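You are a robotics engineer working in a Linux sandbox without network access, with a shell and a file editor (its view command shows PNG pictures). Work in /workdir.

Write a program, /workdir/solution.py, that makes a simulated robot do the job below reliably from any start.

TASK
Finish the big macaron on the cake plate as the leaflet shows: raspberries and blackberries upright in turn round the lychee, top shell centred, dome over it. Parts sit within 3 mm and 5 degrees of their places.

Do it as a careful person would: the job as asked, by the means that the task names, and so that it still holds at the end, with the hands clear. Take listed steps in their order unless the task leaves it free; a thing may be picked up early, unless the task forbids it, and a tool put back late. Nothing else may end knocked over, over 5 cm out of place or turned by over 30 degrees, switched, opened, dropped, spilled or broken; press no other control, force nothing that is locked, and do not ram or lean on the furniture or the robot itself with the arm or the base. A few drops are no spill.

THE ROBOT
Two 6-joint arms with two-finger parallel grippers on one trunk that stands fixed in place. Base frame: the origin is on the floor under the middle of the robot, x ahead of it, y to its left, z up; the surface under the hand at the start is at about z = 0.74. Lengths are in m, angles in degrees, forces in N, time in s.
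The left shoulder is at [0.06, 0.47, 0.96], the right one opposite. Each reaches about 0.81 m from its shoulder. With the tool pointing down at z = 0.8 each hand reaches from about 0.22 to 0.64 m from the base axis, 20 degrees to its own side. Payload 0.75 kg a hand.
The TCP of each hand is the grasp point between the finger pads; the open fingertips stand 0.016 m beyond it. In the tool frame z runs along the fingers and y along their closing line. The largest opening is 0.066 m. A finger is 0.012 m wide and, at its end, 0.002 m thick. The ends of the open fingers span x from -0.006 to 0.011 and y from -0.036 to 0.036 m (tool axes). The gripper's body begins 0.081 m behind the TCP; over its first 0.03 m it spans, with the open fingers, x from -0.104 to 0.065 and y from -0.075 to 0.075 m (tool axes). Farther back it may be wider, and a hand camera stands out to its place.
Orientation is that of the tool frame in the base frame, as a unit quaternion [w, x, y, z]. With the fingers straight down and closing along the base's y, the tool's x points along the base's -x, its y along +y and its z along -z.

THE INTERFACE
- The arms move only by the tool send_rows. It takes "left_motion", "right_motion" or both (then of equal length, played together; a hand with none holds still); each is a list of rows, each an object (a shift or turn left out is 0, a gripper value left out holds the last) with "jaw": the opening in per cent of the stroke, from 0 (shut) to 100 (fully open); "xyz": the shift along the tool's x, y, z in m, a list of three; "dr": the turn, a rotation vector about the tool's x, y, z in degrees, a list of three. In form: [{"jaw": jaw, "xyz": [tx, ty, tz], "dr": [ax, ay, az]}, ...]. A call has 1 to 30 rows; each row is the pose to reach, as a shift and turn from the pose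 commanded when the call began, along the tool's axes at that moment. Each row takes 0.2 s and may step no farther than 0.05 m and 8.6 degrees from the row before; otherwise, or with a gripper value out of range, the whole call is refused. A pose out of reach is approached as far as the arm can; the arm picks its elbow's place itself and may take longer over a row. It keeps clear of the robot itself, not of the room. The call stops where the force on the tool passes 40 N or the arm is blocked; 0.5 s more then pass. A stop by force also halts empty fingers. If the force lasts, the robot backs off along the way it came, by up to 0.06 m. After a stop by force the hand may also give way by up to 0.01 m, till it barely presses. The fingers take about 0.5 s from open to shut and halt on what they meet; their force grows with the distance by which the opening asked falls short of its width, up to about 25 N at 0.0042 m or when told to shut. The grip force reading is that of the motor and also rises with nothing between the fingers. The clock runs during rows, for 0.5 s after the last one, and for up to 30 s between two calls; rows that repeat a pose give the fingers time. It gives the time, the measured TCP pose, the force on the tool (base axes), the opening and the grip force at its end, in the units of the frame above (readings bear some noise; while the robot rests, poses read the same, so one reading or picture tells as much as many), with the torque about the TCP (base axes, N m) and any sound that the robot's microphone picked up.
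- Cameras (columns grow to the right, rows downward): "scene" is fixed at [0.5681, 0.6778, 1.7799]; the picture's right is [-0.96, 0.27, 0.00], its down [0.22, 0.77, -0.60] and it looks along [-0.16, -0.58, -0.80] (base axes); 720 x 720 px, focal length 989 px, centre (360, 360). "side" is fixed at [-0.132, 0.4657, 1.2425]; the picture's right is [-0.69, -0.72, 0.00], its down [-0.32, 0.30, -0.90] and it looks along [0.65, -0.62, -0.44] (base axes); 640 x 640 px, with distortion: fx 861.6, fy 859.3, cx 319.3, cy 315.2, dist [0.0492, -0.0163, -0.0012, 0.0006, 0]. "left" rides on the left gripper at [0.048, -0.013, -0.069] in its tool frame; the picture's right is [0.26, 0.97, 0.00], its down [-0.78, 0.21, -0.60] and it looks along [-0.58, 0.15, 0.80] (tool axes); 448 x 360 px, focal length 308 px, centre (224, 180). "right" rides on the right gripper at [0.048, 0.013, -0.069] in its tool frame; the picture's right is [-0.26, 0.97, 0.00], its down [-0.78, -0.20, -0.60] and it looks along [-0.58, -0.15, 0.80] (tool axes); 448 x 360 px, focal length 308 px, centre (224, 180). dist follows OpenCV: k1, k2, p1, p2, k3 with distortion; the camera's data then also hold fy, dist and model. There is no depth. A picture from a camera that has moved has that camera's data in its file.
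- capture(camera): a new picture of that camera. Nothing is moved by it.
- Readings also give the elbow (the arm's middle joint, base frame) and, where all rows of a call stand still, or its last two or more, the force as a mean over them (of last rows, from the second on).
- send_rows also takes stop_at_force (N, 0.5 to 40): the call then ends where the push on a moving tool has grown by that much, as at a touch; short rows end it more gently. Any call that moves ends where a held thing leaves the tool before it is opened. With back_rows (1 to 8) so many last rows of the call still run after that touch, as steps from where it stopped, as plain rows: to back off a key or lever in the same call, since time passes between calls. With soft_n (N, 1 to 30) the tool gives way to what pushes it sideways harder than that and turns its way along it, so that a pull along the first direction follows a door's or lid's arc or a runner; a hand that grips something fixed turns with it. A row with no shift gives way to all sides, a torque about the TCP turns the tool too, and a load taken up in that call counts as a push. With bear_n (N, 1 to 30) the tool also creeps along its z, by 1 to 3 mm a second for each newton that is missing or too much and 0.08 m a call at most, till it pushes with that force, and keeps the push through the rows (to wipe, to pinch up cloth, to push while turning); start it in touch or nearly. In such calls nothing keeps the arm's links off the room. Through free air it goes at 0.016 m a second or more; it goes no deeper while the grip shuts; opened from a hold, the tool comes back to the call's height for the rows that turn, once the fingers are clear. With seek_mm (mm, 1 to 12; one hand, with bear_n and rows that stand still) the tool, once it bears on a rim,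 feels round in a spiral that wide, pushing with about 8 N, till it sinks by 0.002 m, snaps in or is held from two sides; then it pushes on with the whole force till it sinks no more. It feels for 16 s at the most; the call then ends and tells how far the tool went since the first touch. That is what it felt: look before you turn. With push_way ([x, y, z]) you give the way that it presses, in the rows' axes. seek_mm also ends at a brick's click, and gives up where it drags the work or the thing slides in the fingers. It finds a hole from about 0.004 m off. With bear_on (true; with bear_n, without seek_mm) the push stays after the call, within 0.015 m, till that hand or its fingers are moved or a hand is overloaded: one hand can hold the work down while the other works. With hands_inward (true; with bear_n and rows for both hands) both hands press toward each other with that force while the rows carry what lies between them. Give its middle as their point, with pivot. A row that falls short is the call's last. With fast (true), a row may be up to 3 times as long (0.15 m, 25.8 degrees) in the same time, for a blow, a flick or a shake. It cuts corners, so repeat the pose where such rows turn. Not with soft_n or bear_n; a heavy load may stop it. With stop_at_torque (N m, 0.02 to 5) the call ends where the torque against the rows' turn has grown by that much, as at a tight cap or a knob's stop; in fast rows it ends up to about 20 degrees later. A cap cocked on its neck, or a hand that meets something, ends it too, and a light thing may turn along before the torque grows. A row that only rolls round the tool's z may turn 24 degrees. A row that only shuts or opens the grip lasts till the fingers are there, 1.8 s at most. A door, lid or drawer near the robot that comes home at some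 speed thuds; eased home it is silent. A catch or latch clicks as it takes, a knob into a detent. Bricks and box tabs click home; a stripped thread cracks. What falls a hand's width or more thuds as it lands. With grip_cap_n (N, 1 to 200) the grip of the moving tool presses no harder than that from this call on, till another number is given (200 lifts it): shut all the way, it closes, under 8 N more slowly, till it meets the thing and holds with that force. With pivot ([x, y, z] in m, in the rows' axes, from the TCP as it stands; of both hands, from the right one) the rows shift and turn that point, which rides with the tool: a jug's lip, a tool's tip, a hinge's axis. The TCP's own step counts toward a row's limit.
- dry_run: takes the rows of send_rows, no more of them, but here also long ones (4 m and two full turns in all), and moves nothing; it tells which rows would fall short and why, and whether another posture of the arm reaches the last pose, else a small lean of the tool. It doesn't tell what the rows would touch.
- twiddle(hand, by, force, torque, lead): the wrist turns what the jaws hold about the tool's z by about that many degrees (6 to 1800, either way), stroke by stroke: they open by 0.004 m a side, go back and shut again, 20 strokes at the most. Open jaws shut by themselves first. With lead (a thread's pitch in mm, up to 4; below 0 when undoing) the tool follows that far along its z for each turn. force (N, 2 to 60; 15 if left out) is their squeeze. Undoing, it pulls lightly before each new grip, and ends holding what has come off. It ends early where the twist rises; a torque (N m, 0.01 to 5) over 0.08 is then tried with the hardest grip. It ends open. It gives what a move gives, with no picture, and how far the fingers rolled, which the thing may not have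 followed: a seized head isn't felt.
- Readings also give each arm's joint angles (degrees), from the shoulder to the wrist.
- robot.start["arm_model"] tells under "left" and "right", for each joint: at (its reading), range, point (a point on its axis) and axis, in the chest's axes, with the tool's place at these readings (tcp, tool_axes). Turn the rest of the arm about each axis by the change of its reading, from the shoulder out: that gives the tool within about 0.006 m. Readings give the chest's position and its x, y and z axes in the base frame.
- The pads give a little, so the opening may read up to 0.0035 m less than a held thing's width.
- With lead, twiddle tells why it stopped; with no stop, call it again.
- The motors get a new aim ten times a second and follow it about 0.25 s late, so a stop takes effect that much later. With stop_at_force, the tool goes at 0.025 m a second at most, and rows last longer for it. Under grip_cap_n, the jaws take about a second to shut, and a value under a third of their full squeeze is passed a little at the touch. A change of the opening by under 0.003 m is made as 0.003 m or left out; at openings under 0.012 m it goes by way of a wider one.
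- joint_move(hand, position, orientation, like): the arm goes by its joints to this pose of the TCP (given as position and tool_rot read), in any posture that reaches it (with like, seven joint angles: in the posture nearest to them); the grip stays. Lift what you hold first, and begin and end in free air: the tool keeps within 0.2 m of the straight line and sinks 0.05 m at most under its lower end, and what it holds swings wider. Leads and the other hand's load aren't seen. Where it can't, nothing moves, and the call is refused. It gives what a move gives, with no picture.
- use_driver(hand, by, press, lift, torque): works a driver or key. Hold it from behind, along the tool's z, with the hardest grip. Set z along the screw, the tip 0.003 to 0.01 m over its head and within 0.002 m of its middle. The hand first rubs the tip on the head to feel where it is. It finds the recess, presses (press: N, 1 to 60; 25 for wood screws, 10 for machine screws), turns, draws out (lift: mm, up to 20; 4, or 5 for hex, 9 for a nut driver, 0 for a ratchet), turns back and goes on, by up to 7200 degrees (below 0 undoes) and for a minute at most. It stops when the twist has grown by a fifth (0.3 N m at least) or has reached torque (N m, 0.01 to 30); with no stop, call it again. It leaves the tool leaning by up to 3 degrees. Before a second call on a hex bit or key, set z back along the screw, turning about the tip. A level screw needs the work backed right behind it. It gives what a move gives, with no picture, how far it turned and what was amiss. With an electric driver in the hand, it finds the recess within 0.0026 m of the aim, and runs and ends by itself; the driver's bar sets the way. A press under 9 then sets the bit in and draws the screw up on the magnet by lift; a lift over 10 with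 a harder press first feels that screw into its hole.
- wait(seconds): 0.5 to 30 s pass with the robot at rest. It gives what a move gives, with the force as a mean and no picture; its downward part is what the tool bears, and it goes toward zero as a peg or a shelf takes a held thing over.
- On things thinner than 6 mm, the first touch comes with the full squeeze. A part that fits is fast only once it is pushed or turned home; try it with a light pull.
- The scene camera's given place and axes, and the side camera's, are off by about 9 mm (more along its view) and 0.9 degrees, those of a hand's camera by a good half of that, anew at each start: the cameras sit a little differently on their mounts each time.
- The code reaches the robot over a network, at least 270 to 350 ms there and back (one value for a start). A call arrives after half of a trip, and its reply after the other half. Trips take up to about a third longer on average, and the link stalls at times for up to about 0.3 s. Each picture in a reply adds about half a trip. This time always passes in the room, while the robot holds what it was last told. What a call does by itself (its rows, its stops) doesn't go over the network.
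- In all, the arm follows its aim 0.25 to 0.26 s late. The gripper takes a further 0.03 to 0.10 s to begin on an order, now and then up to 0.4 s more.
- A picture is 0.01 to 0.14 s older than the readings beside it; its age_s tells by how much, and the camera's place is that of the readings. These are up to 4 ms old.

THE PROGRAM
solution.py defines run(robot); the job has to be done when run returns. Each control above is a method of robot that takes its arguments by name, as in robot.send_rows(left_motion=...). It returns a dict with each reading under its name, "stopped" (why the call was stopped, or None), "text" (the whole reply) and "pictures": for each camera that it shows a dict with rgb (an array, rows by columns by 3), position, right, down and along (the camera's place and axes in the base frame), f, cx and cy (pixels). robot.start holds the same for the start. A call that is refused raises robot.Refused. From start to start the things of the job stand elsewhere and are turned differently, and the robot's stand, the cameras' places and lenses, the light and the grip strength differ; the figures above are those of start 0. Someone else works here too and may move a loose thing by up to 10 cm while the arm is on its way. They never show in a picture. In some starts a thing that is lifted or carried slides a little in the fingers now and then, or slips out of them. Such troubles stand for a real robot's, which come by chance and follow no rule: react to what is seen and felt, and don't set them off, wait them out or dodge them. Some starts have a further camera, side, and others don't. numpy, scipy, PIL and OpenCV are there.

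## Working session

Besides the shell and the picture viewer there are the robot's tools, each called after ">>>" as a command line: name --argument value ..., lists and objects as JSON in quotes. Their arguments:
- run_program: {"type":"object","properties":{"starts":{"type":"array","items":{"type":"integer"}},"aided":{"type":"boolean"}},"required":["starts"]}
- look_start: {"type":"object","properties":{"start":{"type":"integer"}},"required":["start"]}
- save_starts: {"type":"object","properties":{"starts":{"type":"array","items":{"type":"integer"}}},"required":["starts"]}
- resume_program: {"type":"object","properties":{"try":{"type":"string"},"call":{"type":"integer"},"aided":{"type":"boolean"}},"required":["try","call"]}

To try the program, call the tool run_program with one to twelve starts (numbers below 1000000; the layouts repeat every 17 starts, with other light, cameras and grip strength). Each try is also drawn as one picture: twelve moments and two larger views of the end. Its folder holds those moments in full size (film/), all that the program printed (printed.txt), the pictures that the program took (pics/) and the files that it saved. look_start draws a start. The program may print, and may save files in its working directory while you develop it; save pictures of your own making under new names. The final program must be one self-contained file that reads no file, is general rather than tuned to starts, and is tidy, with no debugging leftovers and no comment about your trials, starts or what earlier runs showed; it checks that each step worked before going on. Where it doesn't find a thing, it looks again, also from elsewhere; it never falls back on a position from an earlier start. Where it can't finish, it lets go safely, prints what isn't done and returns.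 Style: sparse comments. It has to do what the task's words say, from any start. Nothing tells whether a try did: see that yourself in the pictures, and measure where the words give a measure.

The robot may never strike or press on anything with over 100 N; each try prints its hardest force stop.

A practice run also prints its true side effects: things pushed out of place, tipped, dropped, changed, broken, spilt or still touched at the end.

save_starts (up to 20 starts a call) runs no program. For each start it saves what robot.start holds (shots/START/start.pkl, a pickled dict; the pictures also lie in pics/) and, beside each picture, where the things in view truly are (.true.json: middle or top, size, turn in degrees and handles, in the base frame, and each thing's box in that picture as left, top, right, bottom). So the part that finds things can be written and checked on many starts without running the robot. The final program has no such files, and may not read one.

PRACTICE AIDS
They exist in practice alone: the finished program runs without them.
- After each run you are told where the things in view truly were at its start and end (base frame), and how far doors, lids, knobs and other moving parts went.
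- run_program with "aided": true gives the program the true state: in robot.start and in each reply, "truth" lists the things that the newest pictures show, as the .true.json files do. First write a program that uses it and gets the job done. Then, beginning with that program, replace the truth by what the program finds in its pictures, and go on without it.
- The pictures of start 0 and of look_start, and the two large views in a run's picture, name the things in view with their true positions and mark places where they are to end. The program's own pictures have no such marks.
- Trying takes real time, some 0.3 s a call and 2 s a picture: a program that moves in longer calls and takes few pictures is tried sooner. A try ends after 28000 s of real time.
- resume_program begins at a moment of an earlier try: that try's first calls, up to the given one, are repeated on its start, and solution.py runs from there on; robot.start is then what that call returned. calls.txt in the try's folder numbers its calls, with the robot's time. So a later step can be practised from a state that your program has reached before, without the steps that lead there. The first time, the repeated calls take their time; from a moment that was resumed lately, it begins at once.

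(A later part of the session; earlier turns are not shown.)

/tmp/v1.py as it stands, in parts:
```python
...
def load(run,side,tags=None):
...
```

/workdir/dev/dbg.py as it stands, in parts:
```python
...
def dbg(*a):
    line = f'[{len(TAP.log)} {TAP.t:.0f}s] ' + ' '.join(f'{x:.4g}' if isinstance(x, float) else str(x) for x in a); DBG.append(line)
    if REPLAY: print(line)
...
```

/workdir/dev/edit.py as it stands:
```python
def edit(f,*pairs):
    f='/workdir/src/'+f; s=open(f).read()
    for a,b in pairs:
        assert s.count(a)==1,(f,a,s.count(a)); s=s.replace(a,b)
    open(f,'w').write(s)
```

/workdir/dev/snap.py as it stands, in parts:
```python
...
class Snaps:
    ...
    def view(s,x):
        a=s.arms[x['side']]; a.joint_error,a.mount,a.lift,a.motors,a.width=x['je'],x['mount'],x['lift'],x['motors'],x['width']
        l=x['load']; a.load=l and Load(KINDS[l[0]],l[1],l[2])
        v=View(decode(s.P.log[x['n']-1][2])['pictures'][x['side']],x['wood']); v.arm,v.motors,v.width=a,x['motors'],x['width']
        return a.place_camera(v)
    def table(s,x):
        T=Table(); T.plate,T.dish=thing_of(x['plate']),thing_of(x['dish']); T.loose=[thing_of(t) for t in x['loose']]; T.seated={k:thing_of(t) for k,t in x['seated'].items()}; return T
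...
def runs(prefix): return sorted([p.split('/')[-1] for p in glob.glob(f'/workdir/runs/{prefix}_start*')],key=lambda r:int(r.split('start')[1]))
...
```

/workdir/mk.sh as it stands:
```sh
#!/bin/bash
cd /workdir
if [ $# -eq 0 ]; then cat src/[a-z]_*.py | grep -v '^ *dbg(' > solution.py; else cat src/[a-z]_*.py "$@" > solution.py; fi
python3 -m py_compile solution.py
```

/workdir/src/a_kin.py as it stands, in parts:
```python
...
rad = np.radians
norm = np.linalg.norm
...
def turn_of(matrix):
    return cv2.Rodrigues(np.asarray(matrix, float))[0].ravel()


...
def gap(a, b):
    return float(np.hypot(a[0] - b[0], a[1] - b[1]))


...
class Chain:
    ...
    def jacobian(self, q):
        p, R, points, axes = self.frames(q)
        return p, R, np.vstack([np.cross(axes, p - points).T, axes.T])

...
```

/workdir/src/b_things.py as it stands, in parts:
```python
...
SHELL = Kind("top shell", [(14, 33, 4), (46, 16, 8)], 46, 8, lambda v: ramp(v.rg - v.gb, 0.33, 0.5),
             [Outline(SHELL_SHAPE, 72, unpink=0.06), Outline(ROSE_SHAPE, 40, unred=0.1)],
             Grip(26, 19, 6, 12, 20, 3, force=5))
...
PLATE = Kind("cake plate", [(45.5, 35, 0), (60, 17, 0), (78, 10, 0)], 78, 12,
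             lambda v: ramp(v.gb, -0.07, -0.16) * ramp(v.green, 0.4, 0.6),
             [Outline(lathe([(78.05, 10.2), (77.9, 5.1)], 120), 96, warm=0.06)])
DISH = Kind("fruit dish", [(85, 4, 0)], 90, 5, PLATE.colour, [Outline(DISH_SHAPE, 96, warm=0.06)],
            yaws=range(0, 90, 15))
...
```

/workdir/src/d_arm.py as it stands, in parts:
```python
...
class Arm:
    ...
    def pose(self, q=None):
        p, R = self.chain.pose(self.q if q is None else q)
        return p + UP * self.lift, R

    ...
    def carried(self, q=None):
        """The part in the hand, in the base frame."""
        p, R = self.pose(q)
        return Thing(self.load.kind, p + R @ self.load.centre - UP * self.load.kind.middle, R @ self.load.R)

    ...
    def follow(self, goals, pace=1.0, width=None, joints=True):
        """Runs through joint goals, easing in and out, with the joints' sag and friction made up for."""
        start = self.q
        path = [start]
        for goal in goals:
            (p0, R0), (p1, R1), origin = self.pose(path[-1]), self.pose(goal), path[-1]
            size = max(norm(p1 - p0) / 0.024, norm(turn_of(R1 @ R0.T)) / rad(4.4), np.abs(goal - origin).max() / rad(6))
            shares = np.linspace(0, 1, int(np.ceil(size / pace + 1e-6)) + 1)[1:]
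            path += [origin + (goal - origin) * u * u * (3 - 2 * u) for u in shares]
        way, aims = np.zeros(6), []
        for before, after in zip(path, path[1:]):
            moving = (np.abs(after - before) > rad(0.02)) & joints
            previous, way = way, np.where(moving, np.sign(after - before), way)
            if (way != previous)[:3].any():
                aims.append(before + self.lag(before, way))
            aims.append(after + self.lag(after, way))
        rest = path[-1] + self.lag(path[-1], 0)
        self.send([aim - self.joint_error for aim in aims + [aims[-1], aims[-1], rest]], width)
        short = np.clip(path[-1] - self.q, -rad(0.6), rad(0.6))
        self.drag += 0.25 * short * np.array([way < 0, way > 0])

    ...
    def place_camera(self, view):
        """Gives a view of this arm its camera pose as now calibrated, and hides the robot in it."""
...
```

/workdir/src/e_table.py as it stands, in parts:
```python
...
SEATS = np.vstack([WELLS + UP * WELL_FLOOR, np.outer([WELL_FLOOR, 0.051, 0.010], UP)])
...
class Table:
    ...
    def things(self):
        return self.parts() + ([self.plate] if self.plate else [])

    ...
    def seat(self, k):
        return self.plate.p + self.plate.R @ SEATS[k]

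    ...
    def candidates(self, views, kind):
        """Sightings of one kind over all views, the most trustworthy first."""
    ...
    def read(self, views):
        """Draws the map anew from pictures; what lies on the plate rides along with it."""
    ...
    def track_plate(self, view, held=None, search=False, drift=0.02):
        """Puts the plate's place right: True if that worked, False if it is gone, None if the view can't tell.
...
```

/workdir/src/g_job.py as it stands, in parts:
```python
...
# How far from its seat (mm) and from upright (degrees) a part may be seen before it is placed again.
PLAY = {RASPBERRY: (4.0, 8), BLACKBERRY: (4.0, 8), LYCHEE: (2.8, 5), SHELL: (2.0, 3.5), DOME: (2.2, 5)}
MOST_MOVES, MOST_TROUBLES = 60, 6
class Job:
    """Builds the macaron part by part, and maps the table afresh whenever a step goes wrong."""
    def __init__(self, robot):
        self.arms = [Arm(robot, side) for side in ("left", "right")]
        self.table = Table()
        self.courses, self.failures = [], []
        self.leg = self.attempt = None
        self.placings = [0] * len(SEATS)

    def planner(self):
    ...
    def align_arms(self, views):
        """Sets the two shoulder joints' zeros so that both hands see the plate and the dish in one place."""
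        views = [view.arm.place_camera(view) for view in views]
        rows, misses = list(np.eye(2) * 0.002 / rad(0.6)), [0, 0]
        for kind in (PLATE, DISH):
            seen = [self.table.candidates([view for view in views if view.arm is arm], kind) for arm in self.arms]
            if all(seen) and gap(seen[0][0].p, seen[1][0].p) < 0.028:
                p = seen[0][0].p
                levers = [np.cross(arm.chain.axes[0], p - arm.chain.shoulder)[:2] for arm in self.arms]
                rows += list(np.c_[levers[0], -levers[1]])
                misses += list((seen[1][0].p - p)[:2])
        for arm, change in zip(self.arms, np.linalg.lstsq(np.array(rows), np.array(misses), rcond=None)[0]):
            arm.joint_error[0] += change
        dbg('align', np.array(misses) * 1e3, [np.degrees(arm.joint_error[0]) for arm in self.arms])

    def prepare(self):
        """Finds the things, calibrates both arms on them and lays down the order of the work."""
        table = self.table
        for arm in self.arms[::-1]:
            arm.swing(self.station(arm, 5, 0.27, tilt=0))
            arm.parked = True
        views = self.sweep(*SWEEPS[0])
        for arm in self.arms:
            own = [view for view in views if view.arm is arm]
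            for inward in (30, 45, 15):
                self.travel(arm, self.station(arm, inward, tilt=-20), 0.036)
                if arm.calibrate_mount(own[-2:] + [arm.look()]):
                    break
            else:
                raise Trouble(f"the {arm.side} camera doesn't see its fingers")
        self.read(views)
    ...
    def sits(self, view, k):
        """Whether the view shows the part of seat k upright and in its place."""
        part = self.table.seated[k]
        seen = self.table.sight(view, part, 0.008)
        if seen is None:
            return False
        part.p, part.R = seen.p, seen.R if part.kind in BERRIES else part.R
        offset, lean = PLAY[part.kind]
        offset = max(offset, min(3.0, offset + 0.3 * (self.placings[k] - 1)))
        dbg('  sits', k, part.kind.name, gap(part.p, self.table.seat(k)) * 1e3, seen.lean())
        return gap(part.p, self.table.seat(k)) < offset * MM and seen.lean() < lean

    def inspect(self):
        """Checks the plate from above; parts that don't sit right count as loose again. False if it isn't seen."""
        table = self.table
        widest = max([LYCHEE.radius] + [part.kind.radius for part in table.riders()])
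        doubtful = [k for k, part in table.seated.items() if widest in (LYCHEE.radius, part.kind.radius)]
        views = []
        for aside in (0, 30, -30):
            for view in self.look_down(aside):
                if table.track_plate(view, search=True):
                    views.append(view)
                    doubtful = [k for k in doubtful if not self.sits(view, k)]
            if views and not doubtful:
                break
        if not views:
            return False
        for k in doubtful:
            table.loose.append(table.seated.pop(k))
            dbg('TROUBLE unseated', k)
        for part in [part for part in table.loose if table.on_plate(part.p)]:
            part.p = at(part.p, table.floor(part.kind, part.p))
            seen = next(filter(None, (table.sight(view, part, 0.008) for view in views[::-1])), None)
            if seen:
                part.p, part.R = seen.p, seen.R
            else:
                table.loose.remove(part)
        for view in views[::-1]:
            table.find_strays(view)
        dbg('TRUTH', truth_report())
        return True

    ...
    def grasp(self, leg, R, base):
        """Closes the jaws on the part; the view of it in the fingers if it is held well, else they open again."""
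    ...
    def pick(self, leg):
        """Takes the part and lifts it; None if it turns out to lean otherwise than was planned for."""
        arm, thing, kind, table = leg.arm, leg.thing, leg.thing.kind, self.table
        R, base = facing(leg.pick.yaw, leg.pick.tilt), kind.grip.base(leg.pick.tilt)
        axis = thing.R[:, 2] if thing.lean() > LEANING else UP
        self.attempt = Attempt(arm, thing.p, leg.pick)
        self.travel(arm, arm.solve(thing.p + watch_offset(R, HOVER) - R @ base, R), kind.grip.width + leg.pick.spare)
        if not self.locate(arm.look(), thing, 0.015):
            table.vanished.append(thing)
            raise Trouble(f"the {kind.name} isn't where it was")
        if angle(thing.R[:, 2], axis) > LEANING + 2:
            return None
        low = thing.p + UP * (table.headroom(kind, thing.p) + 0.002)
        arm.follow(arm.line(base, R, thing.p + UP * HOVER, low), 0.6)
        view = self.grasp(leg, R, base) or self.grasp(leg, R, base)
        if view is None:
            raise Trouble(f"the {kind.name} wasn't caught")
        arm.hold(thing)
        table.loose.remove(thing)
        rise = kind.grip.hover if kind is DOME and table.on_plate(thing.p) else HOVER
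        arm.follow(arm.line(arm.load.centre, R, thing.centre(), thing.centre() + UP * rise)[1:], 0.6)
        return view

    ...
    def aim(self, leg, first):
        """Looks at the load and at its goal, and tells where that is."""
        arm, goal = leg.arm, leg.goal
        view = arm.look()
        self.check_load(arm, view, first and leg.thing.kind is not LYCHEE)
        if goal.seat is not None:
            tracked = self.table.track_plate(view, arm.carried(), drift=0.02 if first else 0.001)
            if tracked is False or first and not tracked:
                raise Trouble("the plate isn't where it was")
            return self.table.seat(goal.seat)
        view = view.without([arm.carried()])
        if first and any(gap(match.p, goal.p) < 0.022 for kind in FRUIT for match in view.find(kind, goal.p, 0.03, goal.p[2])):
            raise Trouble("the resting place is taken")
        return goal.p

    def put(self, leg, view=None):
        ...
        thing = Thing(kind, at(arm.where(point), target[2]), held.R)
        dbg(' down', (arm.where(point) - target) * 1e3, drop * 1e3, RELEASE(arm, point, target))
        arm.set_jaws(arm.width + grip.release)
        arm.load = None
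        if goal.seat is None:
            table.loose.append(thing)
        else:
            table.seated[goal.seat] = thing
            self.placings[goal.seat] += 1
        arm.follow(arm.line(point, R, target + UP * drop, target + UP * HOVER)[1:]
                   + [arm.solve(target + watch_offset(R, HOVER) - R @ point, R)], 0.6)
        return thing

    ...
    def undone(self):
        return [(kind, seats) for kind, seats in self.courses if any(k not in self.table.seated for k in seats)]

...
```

View /tmp/a.png

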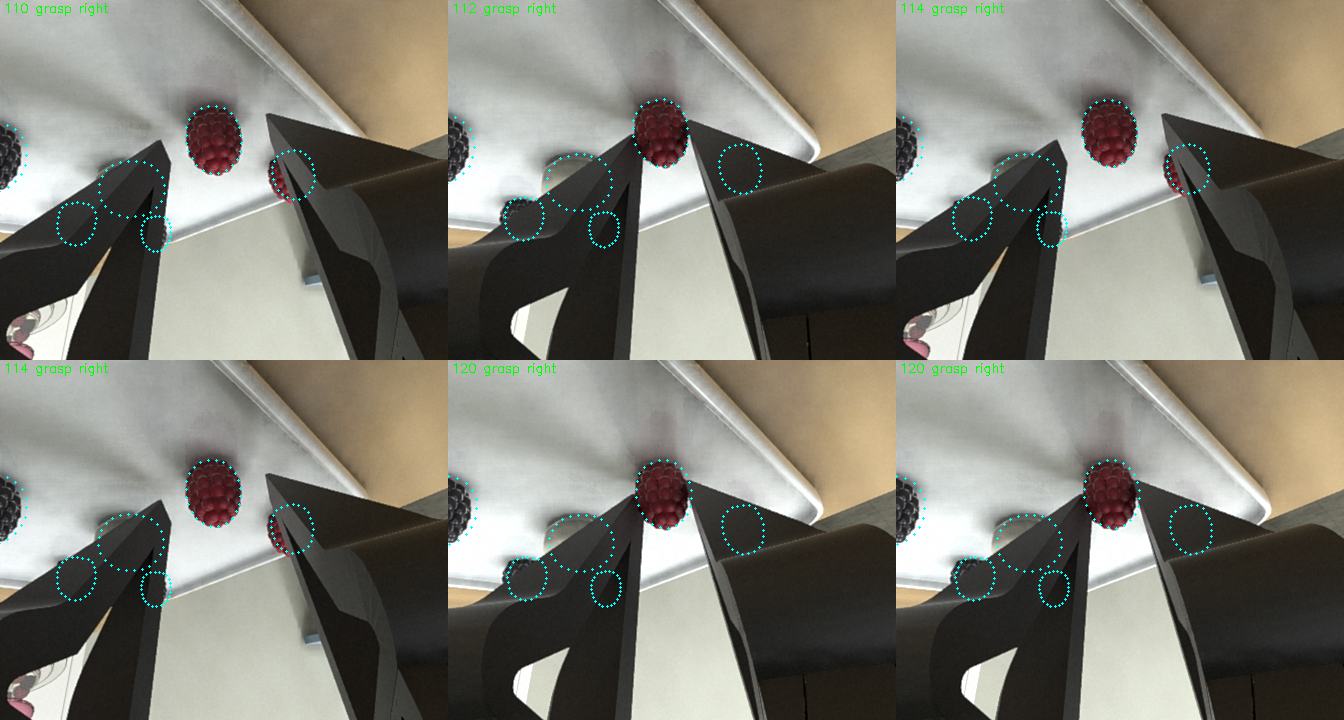

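```bash
cd /workdir; cat > dev/creep.py <<'E'
exec(open('/workdir/dev/snap.py').read())
rows=[]
for pre in sys.argv[1:]:
  for run in runs(pre):
    d=pickle.load(open(f'/workdir/runs/{run}/log.pkl','rb')); last={}
    for n,(name,kw,r) in enumerate(d['log'],1):
        if not isinstance(r,dict) or name=='capture': continue
        for s in('left','right'):
            m=kw.get(s+'_motion')
            if m and len(m)==2 and 'jaw' in m[0] and s in last and norm(m[0]['xyz'])<1e-9:
                dp=(np.array(r[s+'_position'])-last[s][0])*1e3
                rows.append((int(run[:3]),int(run.split('start')[1]),n,m[0]['jaw']==0,*dp,*(np.array(r[s+'_joint angles'])-last[s][1])[[0,1,3,5]],r[s+'_joint angles'][3]))
        for s in('left','right'): last[s]=(np.array(r[s+'_position']),np.array(r[s+'_joint angles']))
R=np.array(rows,float)
for c in(1,0):
    X=R[R[:,3]==c]; print('close' if c else 'open',len(X),X[:,4:7].mean(0),X[:,4:7].std(0),np.percentile(norm(X[:,4:7],axis=1),[50,90,99]))
np.set_printoptions(precision=1)
print(R[np.argsort(-norm(R[:,4:7],axis=1))[:14]])
E
python3 dev/creep.py 016 018; python3 - <<'E'
import pickle,numpy as np
d=pickle.load(open('/workdir/runs/018_start104/log.pkl','rb'))
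for i in range(106,122):
    n,kw,r=d['log'][i]
    if n!='capture': print(i+1,len(kw['right_motion']),kw['right_motion'][0].get('jaw'),r['right_position'],r['right_joint angles'],r['right_contact_force'])
E
```

```text
close 265 [ 0.174  -0.0389  0.257 ] [0.549  0.6068 0.8945] [0.7141 2.0033 3.5963]
open 267 [0.0337 0.0367 0.1753] [0.4178 0.4594 0.5891] [0.5196 1.3015 2.6342]
[[ 18.  109.  249.    1.    1.2   1.5   4.5   0.    0.   -0.9   0.6  35.5]
 [ 18.  104.  355.    1.   -0.1   0.3  -4.5   0.    0.1   0.8  -0.9  41.9]
 [ 18.  112.   70.    1.    1.4   2.6   2.8   0.    0.   -0.5  -0.1  49.5]
 [ 18.  104.  121.    0.   -0.6  -1.3  -3.7   0.    0.    0.7  -0.6  37.8]
 [ 18.  113.  218.    0.    0.2  -0.1   3.6   0.    0.   -0.7   0.8  37.9]
 [ 16.   33.  297.    1.   -1.7  -0.6  -2.8   0.1   0.    0.6  -0.6  43.9]
 [ 18.  113.  110.    1.    0.6   1.    3.    0.    0.   -0.5   0.5  45.6]
 [ 16.   33.   76.    1.   -0.7  -0.8  -3.    0.   -0.1   0.8  -0.7  43.5]
 [ 16.   33.   95.    1.    1.    1.4   2.5   0.1   0.   -0.3   0.   45.5]
 [ 18.  108.  372.    1.    0.7   1.3   2.6   0.    0.   -0.4   0.1  38. ]
 [ 18.  107.  234.    1.   -1.    0.7  -2.6   0.    0.    0.6  -0.5  56.5]
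 [ 16.   32.  337.    0.    0.5   1.2   2.5  -0.1   0.   -0.5   0.3  49.7]
 [ 18.  104.  111.    1.    0.3   0.4   2.7   0.   -0.1  -0.4   0.4  36.2]
 [ 16.   25.  191.    1.    0.5   0.3   2.6   0.    0.   -0.6   0.5  38.1]]
107 29 54.848484848484844 [0.4097, 0.1073, 0.7946] [59.0, 59.4, 0.0, 49.0, -1.0, 41.0, -2.9] [0.5, -0.5, -0.8]
109 10 None [0.4218, 0.1212, 0.7704] [58.6, 68.0, 0.0, 36.6, -0.3, 44.7, -3.7] [2.4, 4.3, -1.6]
111 2 0.0 [0.4221, 0.1216, 0.7731] [58.6, 67.9, 0.0, 36.2, -0.3, 45.1, -3.7] [1.7, 1.8, -0.3]
113 2 54.848484848484844 [0.4221, 0.1216, 0.7732] [58.6, 67.9, 0.0, 36.2, -0.3, 45.1, -3.7] [1.0, 1.7, -0.9]
115 5 None [0.4208, 0.1189, 0.7656] [58.6, 67.8, 0.0, 37.8, -0.4, 43.9, -3.7] [0.3, -0.1, -1.0]
116 5 None [0.422, 0.1193, 0.7705] [58.6, 67.3, 0.0, 37.9, -0.9, 43.9, -3.0] [-0.9, -1.9, -1.4]
117 5 None [0.4223, 0.1213, 0.7715] [58.7, 67.8, 0.0, 36.7, -1.0, 44.5, -2.9] [1.6, 3.9, -0.3]
118 5 None [0.4221, 0.1204, 0.7704] [58.7, 67.6, 0.0, 37.4, -1.0, 44.1, -2.9] [0.8, 2.1, -0.7]
119 2 0.0 [0.4226, 0.1213, 0.7724] [58.7, 67.6, 0.0, 37.1, -1.0, 44.2, -2.9] [0.0, 1.0, 0.3]
121 2 54.848484848484844 [0.422, 0.12, 0.7687] [58.7, 67.6, 0.0, 37.8, -1.0, 43.6, -2.9] [2.2, 3.1, -0.7]
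122 17 None [0.4233, 0.1208, 0.8862] [58.6, 60.7, 0.0, 28.8, -1.0, 59.6, -3.2] [0.9, 1.3, -0.5]
```

```bash
cd /workdir; python3 - <<'E'
import sys; sys.path.insert(0,'dev')
from edit import edit
edit('d_arm.py',
 ('''            (p0, R0), (p1, R1), origin = self.pose(path[-1]), self.pose(goal), path[-1]
            size = max(norm(p1 - p0) / 0.024, norm(turn_of(R1 @ R0.T)) / rad(4.4), np.abs(goal - origin).max() / rad(6))
''','''            origin = path[-1]
            rates = np.array([self.chain.jacobian(q)[2] @ (goal - origin) for q in np.linspace(origin, goal, 5)])
            size = max(norm(rates[:, :3], axis=1).max() / 0.024, norm(rates[:, 3:], axis=1).max() / rad(4.4),
                       np.abs(goal - origin).max() / rad(6))
'''))
edit('g_job.py',
 ('''        """Sets the two shoulder joints' zeros so that both hands see the plate and the dish in one place."""
        views = [view.arm.place_camera(view) for view in views]
        rows, misses = list(np.eye(2) * 0.002 / rad(0.6)), [0, 0]
        for kind in (PLATE, DISH):
            seen = [self.table.candidates([view for view in views if view.arm is arm], kind) for arm in self.arms]
            if all(seen) and gap(seen[0][0].p, seen[1][0].p) < 0.028:
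                p = seen[0][0].p
                levers = [np.cross(arm.chain.axes[0], p - arm.chain.shoulder)[:2] for arm in self.arms]
                rows += list(np.c_[levers[0], -levers[1]])
                misses += list((seen[1][0].p - p)[:2])
        for arm, change in zip(self.arms, np.linalg.lstsq(np.array(rows), np.array(misses), rcond=None)[0]):
            arm.joint_error[0] += change
        dbg('align', np.array(misses) * 1e3, [np.degrees(arm.joint_error[0]) for arm in self.arms])
''','''        """Sets the two shoulder joints' zeros so that both hands see the large things in one place."""
        views, pairs = [view.arm.place_camera(view) for view in views], []
        for kind in (PLATE, DISH, SHELL):
            seen = [self.table.candidates([view for view in views if view.arm is arm], kind) for arm in self.arms]
            if all(seen) and gap(seen[0][0].p, seen[1][0].p) < 0.07:
                pairs.append([things[0].p for things in seen])

        def misses(x):
            turned = [[p + np.cross(arm.chain.axes[0], p - arm.chain.shoulder) * rad(change)
                       for arm, p, change in zip(self.arms, pair, x)] for pair in pairs]
            return np.concatenate([x / 2] + [(left - right)[:2] / 0.004 for left, right in turned])

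        for arm, change in zip(self.arms, least_squares(misses, np.zeros(2), loss="soft_l1").x):
            arm.joint_error[0] += rad(change)
        dbg('align', misses(np.zeros(2))[2:] * 4, [np.degrees(arm.joint_error[0]) for arm in self.arms], misses(np.degrees([arm.joint_error[0] for arm in self.arms]))[2:] * 4)
'''),
 ('''        view = self.grasp(leg, R, base) or self.grasp(leg, R, base)
''','''        view = next(filter(None, (self.grasp(leg, R, base) for _ in range(3))), None)
'''),
 ('''            if tracked is False or first and not tracked:
''','''            if first and not tracked:
                tracked = self.table.track_plate(view, arm.carried(), search=True)
            if tracked is False or first and not tracked:
'''))
E
cat > /tmp/t.py <<'E'
exec(open('/workdir/dev/snap.py').read())
for run in runs('018'):
    S=Snaps(run); xs=[x for x in S.snaps if x['n']<=50 and x['tag']!='prepare']
    last=[x for x in S.snaps if x['n']>50][:8]
    J=Job.__new__(Job); J.arms=[S.arms['left'],S.arms['right']]; J.table=S.table(last[0])
    views=[S.view(x) for x in xs]
    for a in J.arms:
        x=[x for x in last if x['side']==a.side][0]; a.joint_error=x['je'].copy(); a.joint_error[0]=0; a.mount=x['mount']; a.lift=x['lift']
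    J.align_arms(views)
E
python3 /tmp/t.py | sed 's/np.float64//g' | cut -c1-220
```

```text
align [13.7684 -1.9722 14.8637 -2.6906 14.1987 -3.9417] [(0.6947167359819857), (-1.0721096224060127)] [-0.2193  0.6771 -0.6769 -0.5956  1.3802 -2.4468]
align [28.4845 -2.2616 29.4989 -5.8014 30.3857  2.1835] [(1.505979755408926), (-2.013037919570554)] [-0.1837  0.318  -1.0489 -3.2869  2.068   3.2406]
align [ 0.8047 -3.8302 -0.1863 -6.1427 -1.9438 -0.958 ] [(-0.19418185230700194), (-0.27078876502773974)] [ 1.0913 -1.0519 -1.7967 -2.7943  0.6225  2.0624]
align [-19.3229  -1.2598 -21.1758  -1.7748 -19.2178   2.9513] [(-1.2017617695053846), (1.1995685513094825)] [ 0.4058 -1.6576 -1.4427 -2.2041  0.4263  2.5629]
align [ 2.0183 -4.3014  1.8377 -6.9218  0.9548 -4.7222] [(-0.29921291404224853), (-0.4919451234264626)] [ 0.4058  0.0277 -2.7621 -2.6731  2.1948 -1.2602]
align [20.955  -0.7481 18.1927  0.3897 20.426  -1.405 ] [(1.189599509601493), (-1.2186415776171626)] [ 1.2668 -1.0495 -1.595   0.2056  0.846  -1.6992]
align [  5.0316 -14.8898  11.858  -17.7871  -7.7941  -8.9755] [(-0.7044222462848831), (-1.3534117593890604)] [ 2.853   2.4732  0.4232 -1.9074 -3.5089  0.4331]
align [-11.7919 -16.7655  -5.4262 -16.0278] [(-1.6647095930692828), (-0.8347030146192675)] [ 1.234  -1.6248 -1.3984  0.1028]
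align [-0.4971  5.0735 -2.6016  3.8435] [(0.17307487425752224), (0.42609523862241944)] [-0.026   0.7166 -0.0349 -0.5399]
align [10.0177 12.6024  2.9587 11.7026 18.2491 17.6989] [(1.656441225934798), (0.5010082172476243)] [ 0.1667  0.4986  0.595  -2.152  -0.6375  6.262 ]
align [-1.6298  2.0772 -4.7078  0.1381  1.0485  1.2984] [(0.01629846037548739), (0.31274808877623295)] [ 0.095   0.0367 -1.6868 -1.7572  1.4729 -0.3542]
align [11.3931 11.4365  2.9435 10.3958 24.2064  3.51  ] [(1.3715128884461316), (0.3106195078622854)] [-0.3775  0.5854 -2.1096 -0.5318  3.2226 -6.2218]
```

```bash
cd /workdir; for f in runs/018_*/dbg.txt; do echo $f $(grep 'sits 9\|sits 10\|sits 8' $f | sed 's/.*sits //' | tr '\n' ';'); done; grep -h 'sits 9' -A1 runs/01[567]_*/dbg.txt | grep -v '^--' | sed 's/.*sits 9 top shell/M/; s/.*rose/T/' | cut -c1-22 | paste - - | awk '{printf "%s/%s ", $2, $5}'
```

```text
runs/018_start102/dbg.txt 8 lychee 2.724 0;9 top shell 1.091 0.9233;10 dome 0.5755 0;
runs/018_start103/dbg.txt
runs/018_start104/dbg.txt 8 lychee 0.5269 0;9 top shell 0.7834 0.7012;10 dome 1.072 0;
runs/018_start105/dbg.txt 8 lychee 1.765 0;9 top shell 2.297 0.5818;9 top shell 2.449 0.2654;9 top shell 2.247 0.5883;9 top shell 2.458 0.2397;9 top shell 2.33 0.6537;9 top shell 2.534 0.342;9 top shell 2.332 0.639;9 top shell 2.487 0.02237;9 top shell 2.37 0.7353;9 top shell 2.427 0.2045;9 top shell 2.232 0.7662;9 top shell 2.462 0.05237;9 top shell 2.272 0.8198;9 top shell 2.281 0.426;
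runs/018_start106/dbg.txt 8 lychee 0.2152 0;9 top shell 1.251 0.1346;10 dome 0.6822 0;
runs/018_start107/dbg.txt 8 lychee 1.359 0;9 top shell 0.6537 0.3224;10 dome 0.8639 0;
runs/018_start108/dbg.txt 8 lychee 2.147 0;9 top shell 0.5636 1.095;10 dome 0.9927 0;
runs/018_start109/dbg.txt 8 lychee 2.78 0;9 top shell 1.281 0.4129;10 dome 0.2172 0;
runs/018_start110/dbg.txt 8 lychee 0.8991 0;9 top shell 0.3247 0.6128;10 dome 0.3719 0;
runs/018_start111/dbg.txt 8 lychee 0.4991 0;9 top shell 0.9997 0.509;10 dome 0.6156 0;
runs/018_start112/dbg.txt 8 lychee 1.364 0;9 top shell 1.548 0.8382;10 dome 0.8748 0;
runs/018_start113/dbg.txt 8 lychee 0.6562 0;9 top shell 1.487 0.7059;10 dome 0.7804 0;
0.8614/0.0 0.6702/1.0 1.931/2.2 0.624/1.0 1.202/1.4 1.85/2.0 1.379/2.0 1.291/1.0 2.416/666s] 2.361/679s] 2.407/679s] 0.7205/0.0 1.628/2.2 1.202/1.0 0.7904/1.0 1.229/1.4 0.7919/0.0 0.9004/1.0 1.619/1.4 0.6505/1.0 0.6594/1.0 0.6125/1.4 1.202/2.2 1.495/1.4 0.3838/0.0 0.4594/1.0 0.8125/1.0 
```

```bash
cd /workdir; python3 - <<'E'
import sys; sys.path.insert(0,'dev')
from edit import edit
edit('g_job.py',
 ('LYCHEE: (2.8, 5)','LYCHEE: (3.2, 5)'),
 ('''        self.placings = [0] * len(SEATS)
''','''        self.rejections = [0] * len(SEATS)
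'''),
 ('''offset + 0.3 * (self.placings[k] - 1)))''','''offset + 0.3 * self.rejections[k]))'''),
 ('''            self.placings[goal.seat] += 1
''',''),
 ('''        table = self.table
        widest = max(''','''        table = self.table
        for kind, seats in self.undone()[:1]:
            for k, part in itertools.product(seats, table.loose[:]):
                if part.kind is kind and k not in table.seated and gap(part.p, table.seat(k)) < 0.004:
                    table.seat_part(part, k)
        widest = max('''),
 ('''            table.loose.append(table.seated.pop(k))
''','''            table.loose.append(table.seated.pop(k))
            self.rejections[k] += 1
'''))
edit('g_job.py',('''                    table.seat_part(part, k)
''','''                    table.loose.remove(part)
                    table.seated[k] = part
'''))
E
./mk.sh dev/dbg.py
```

```text
(no output)
```

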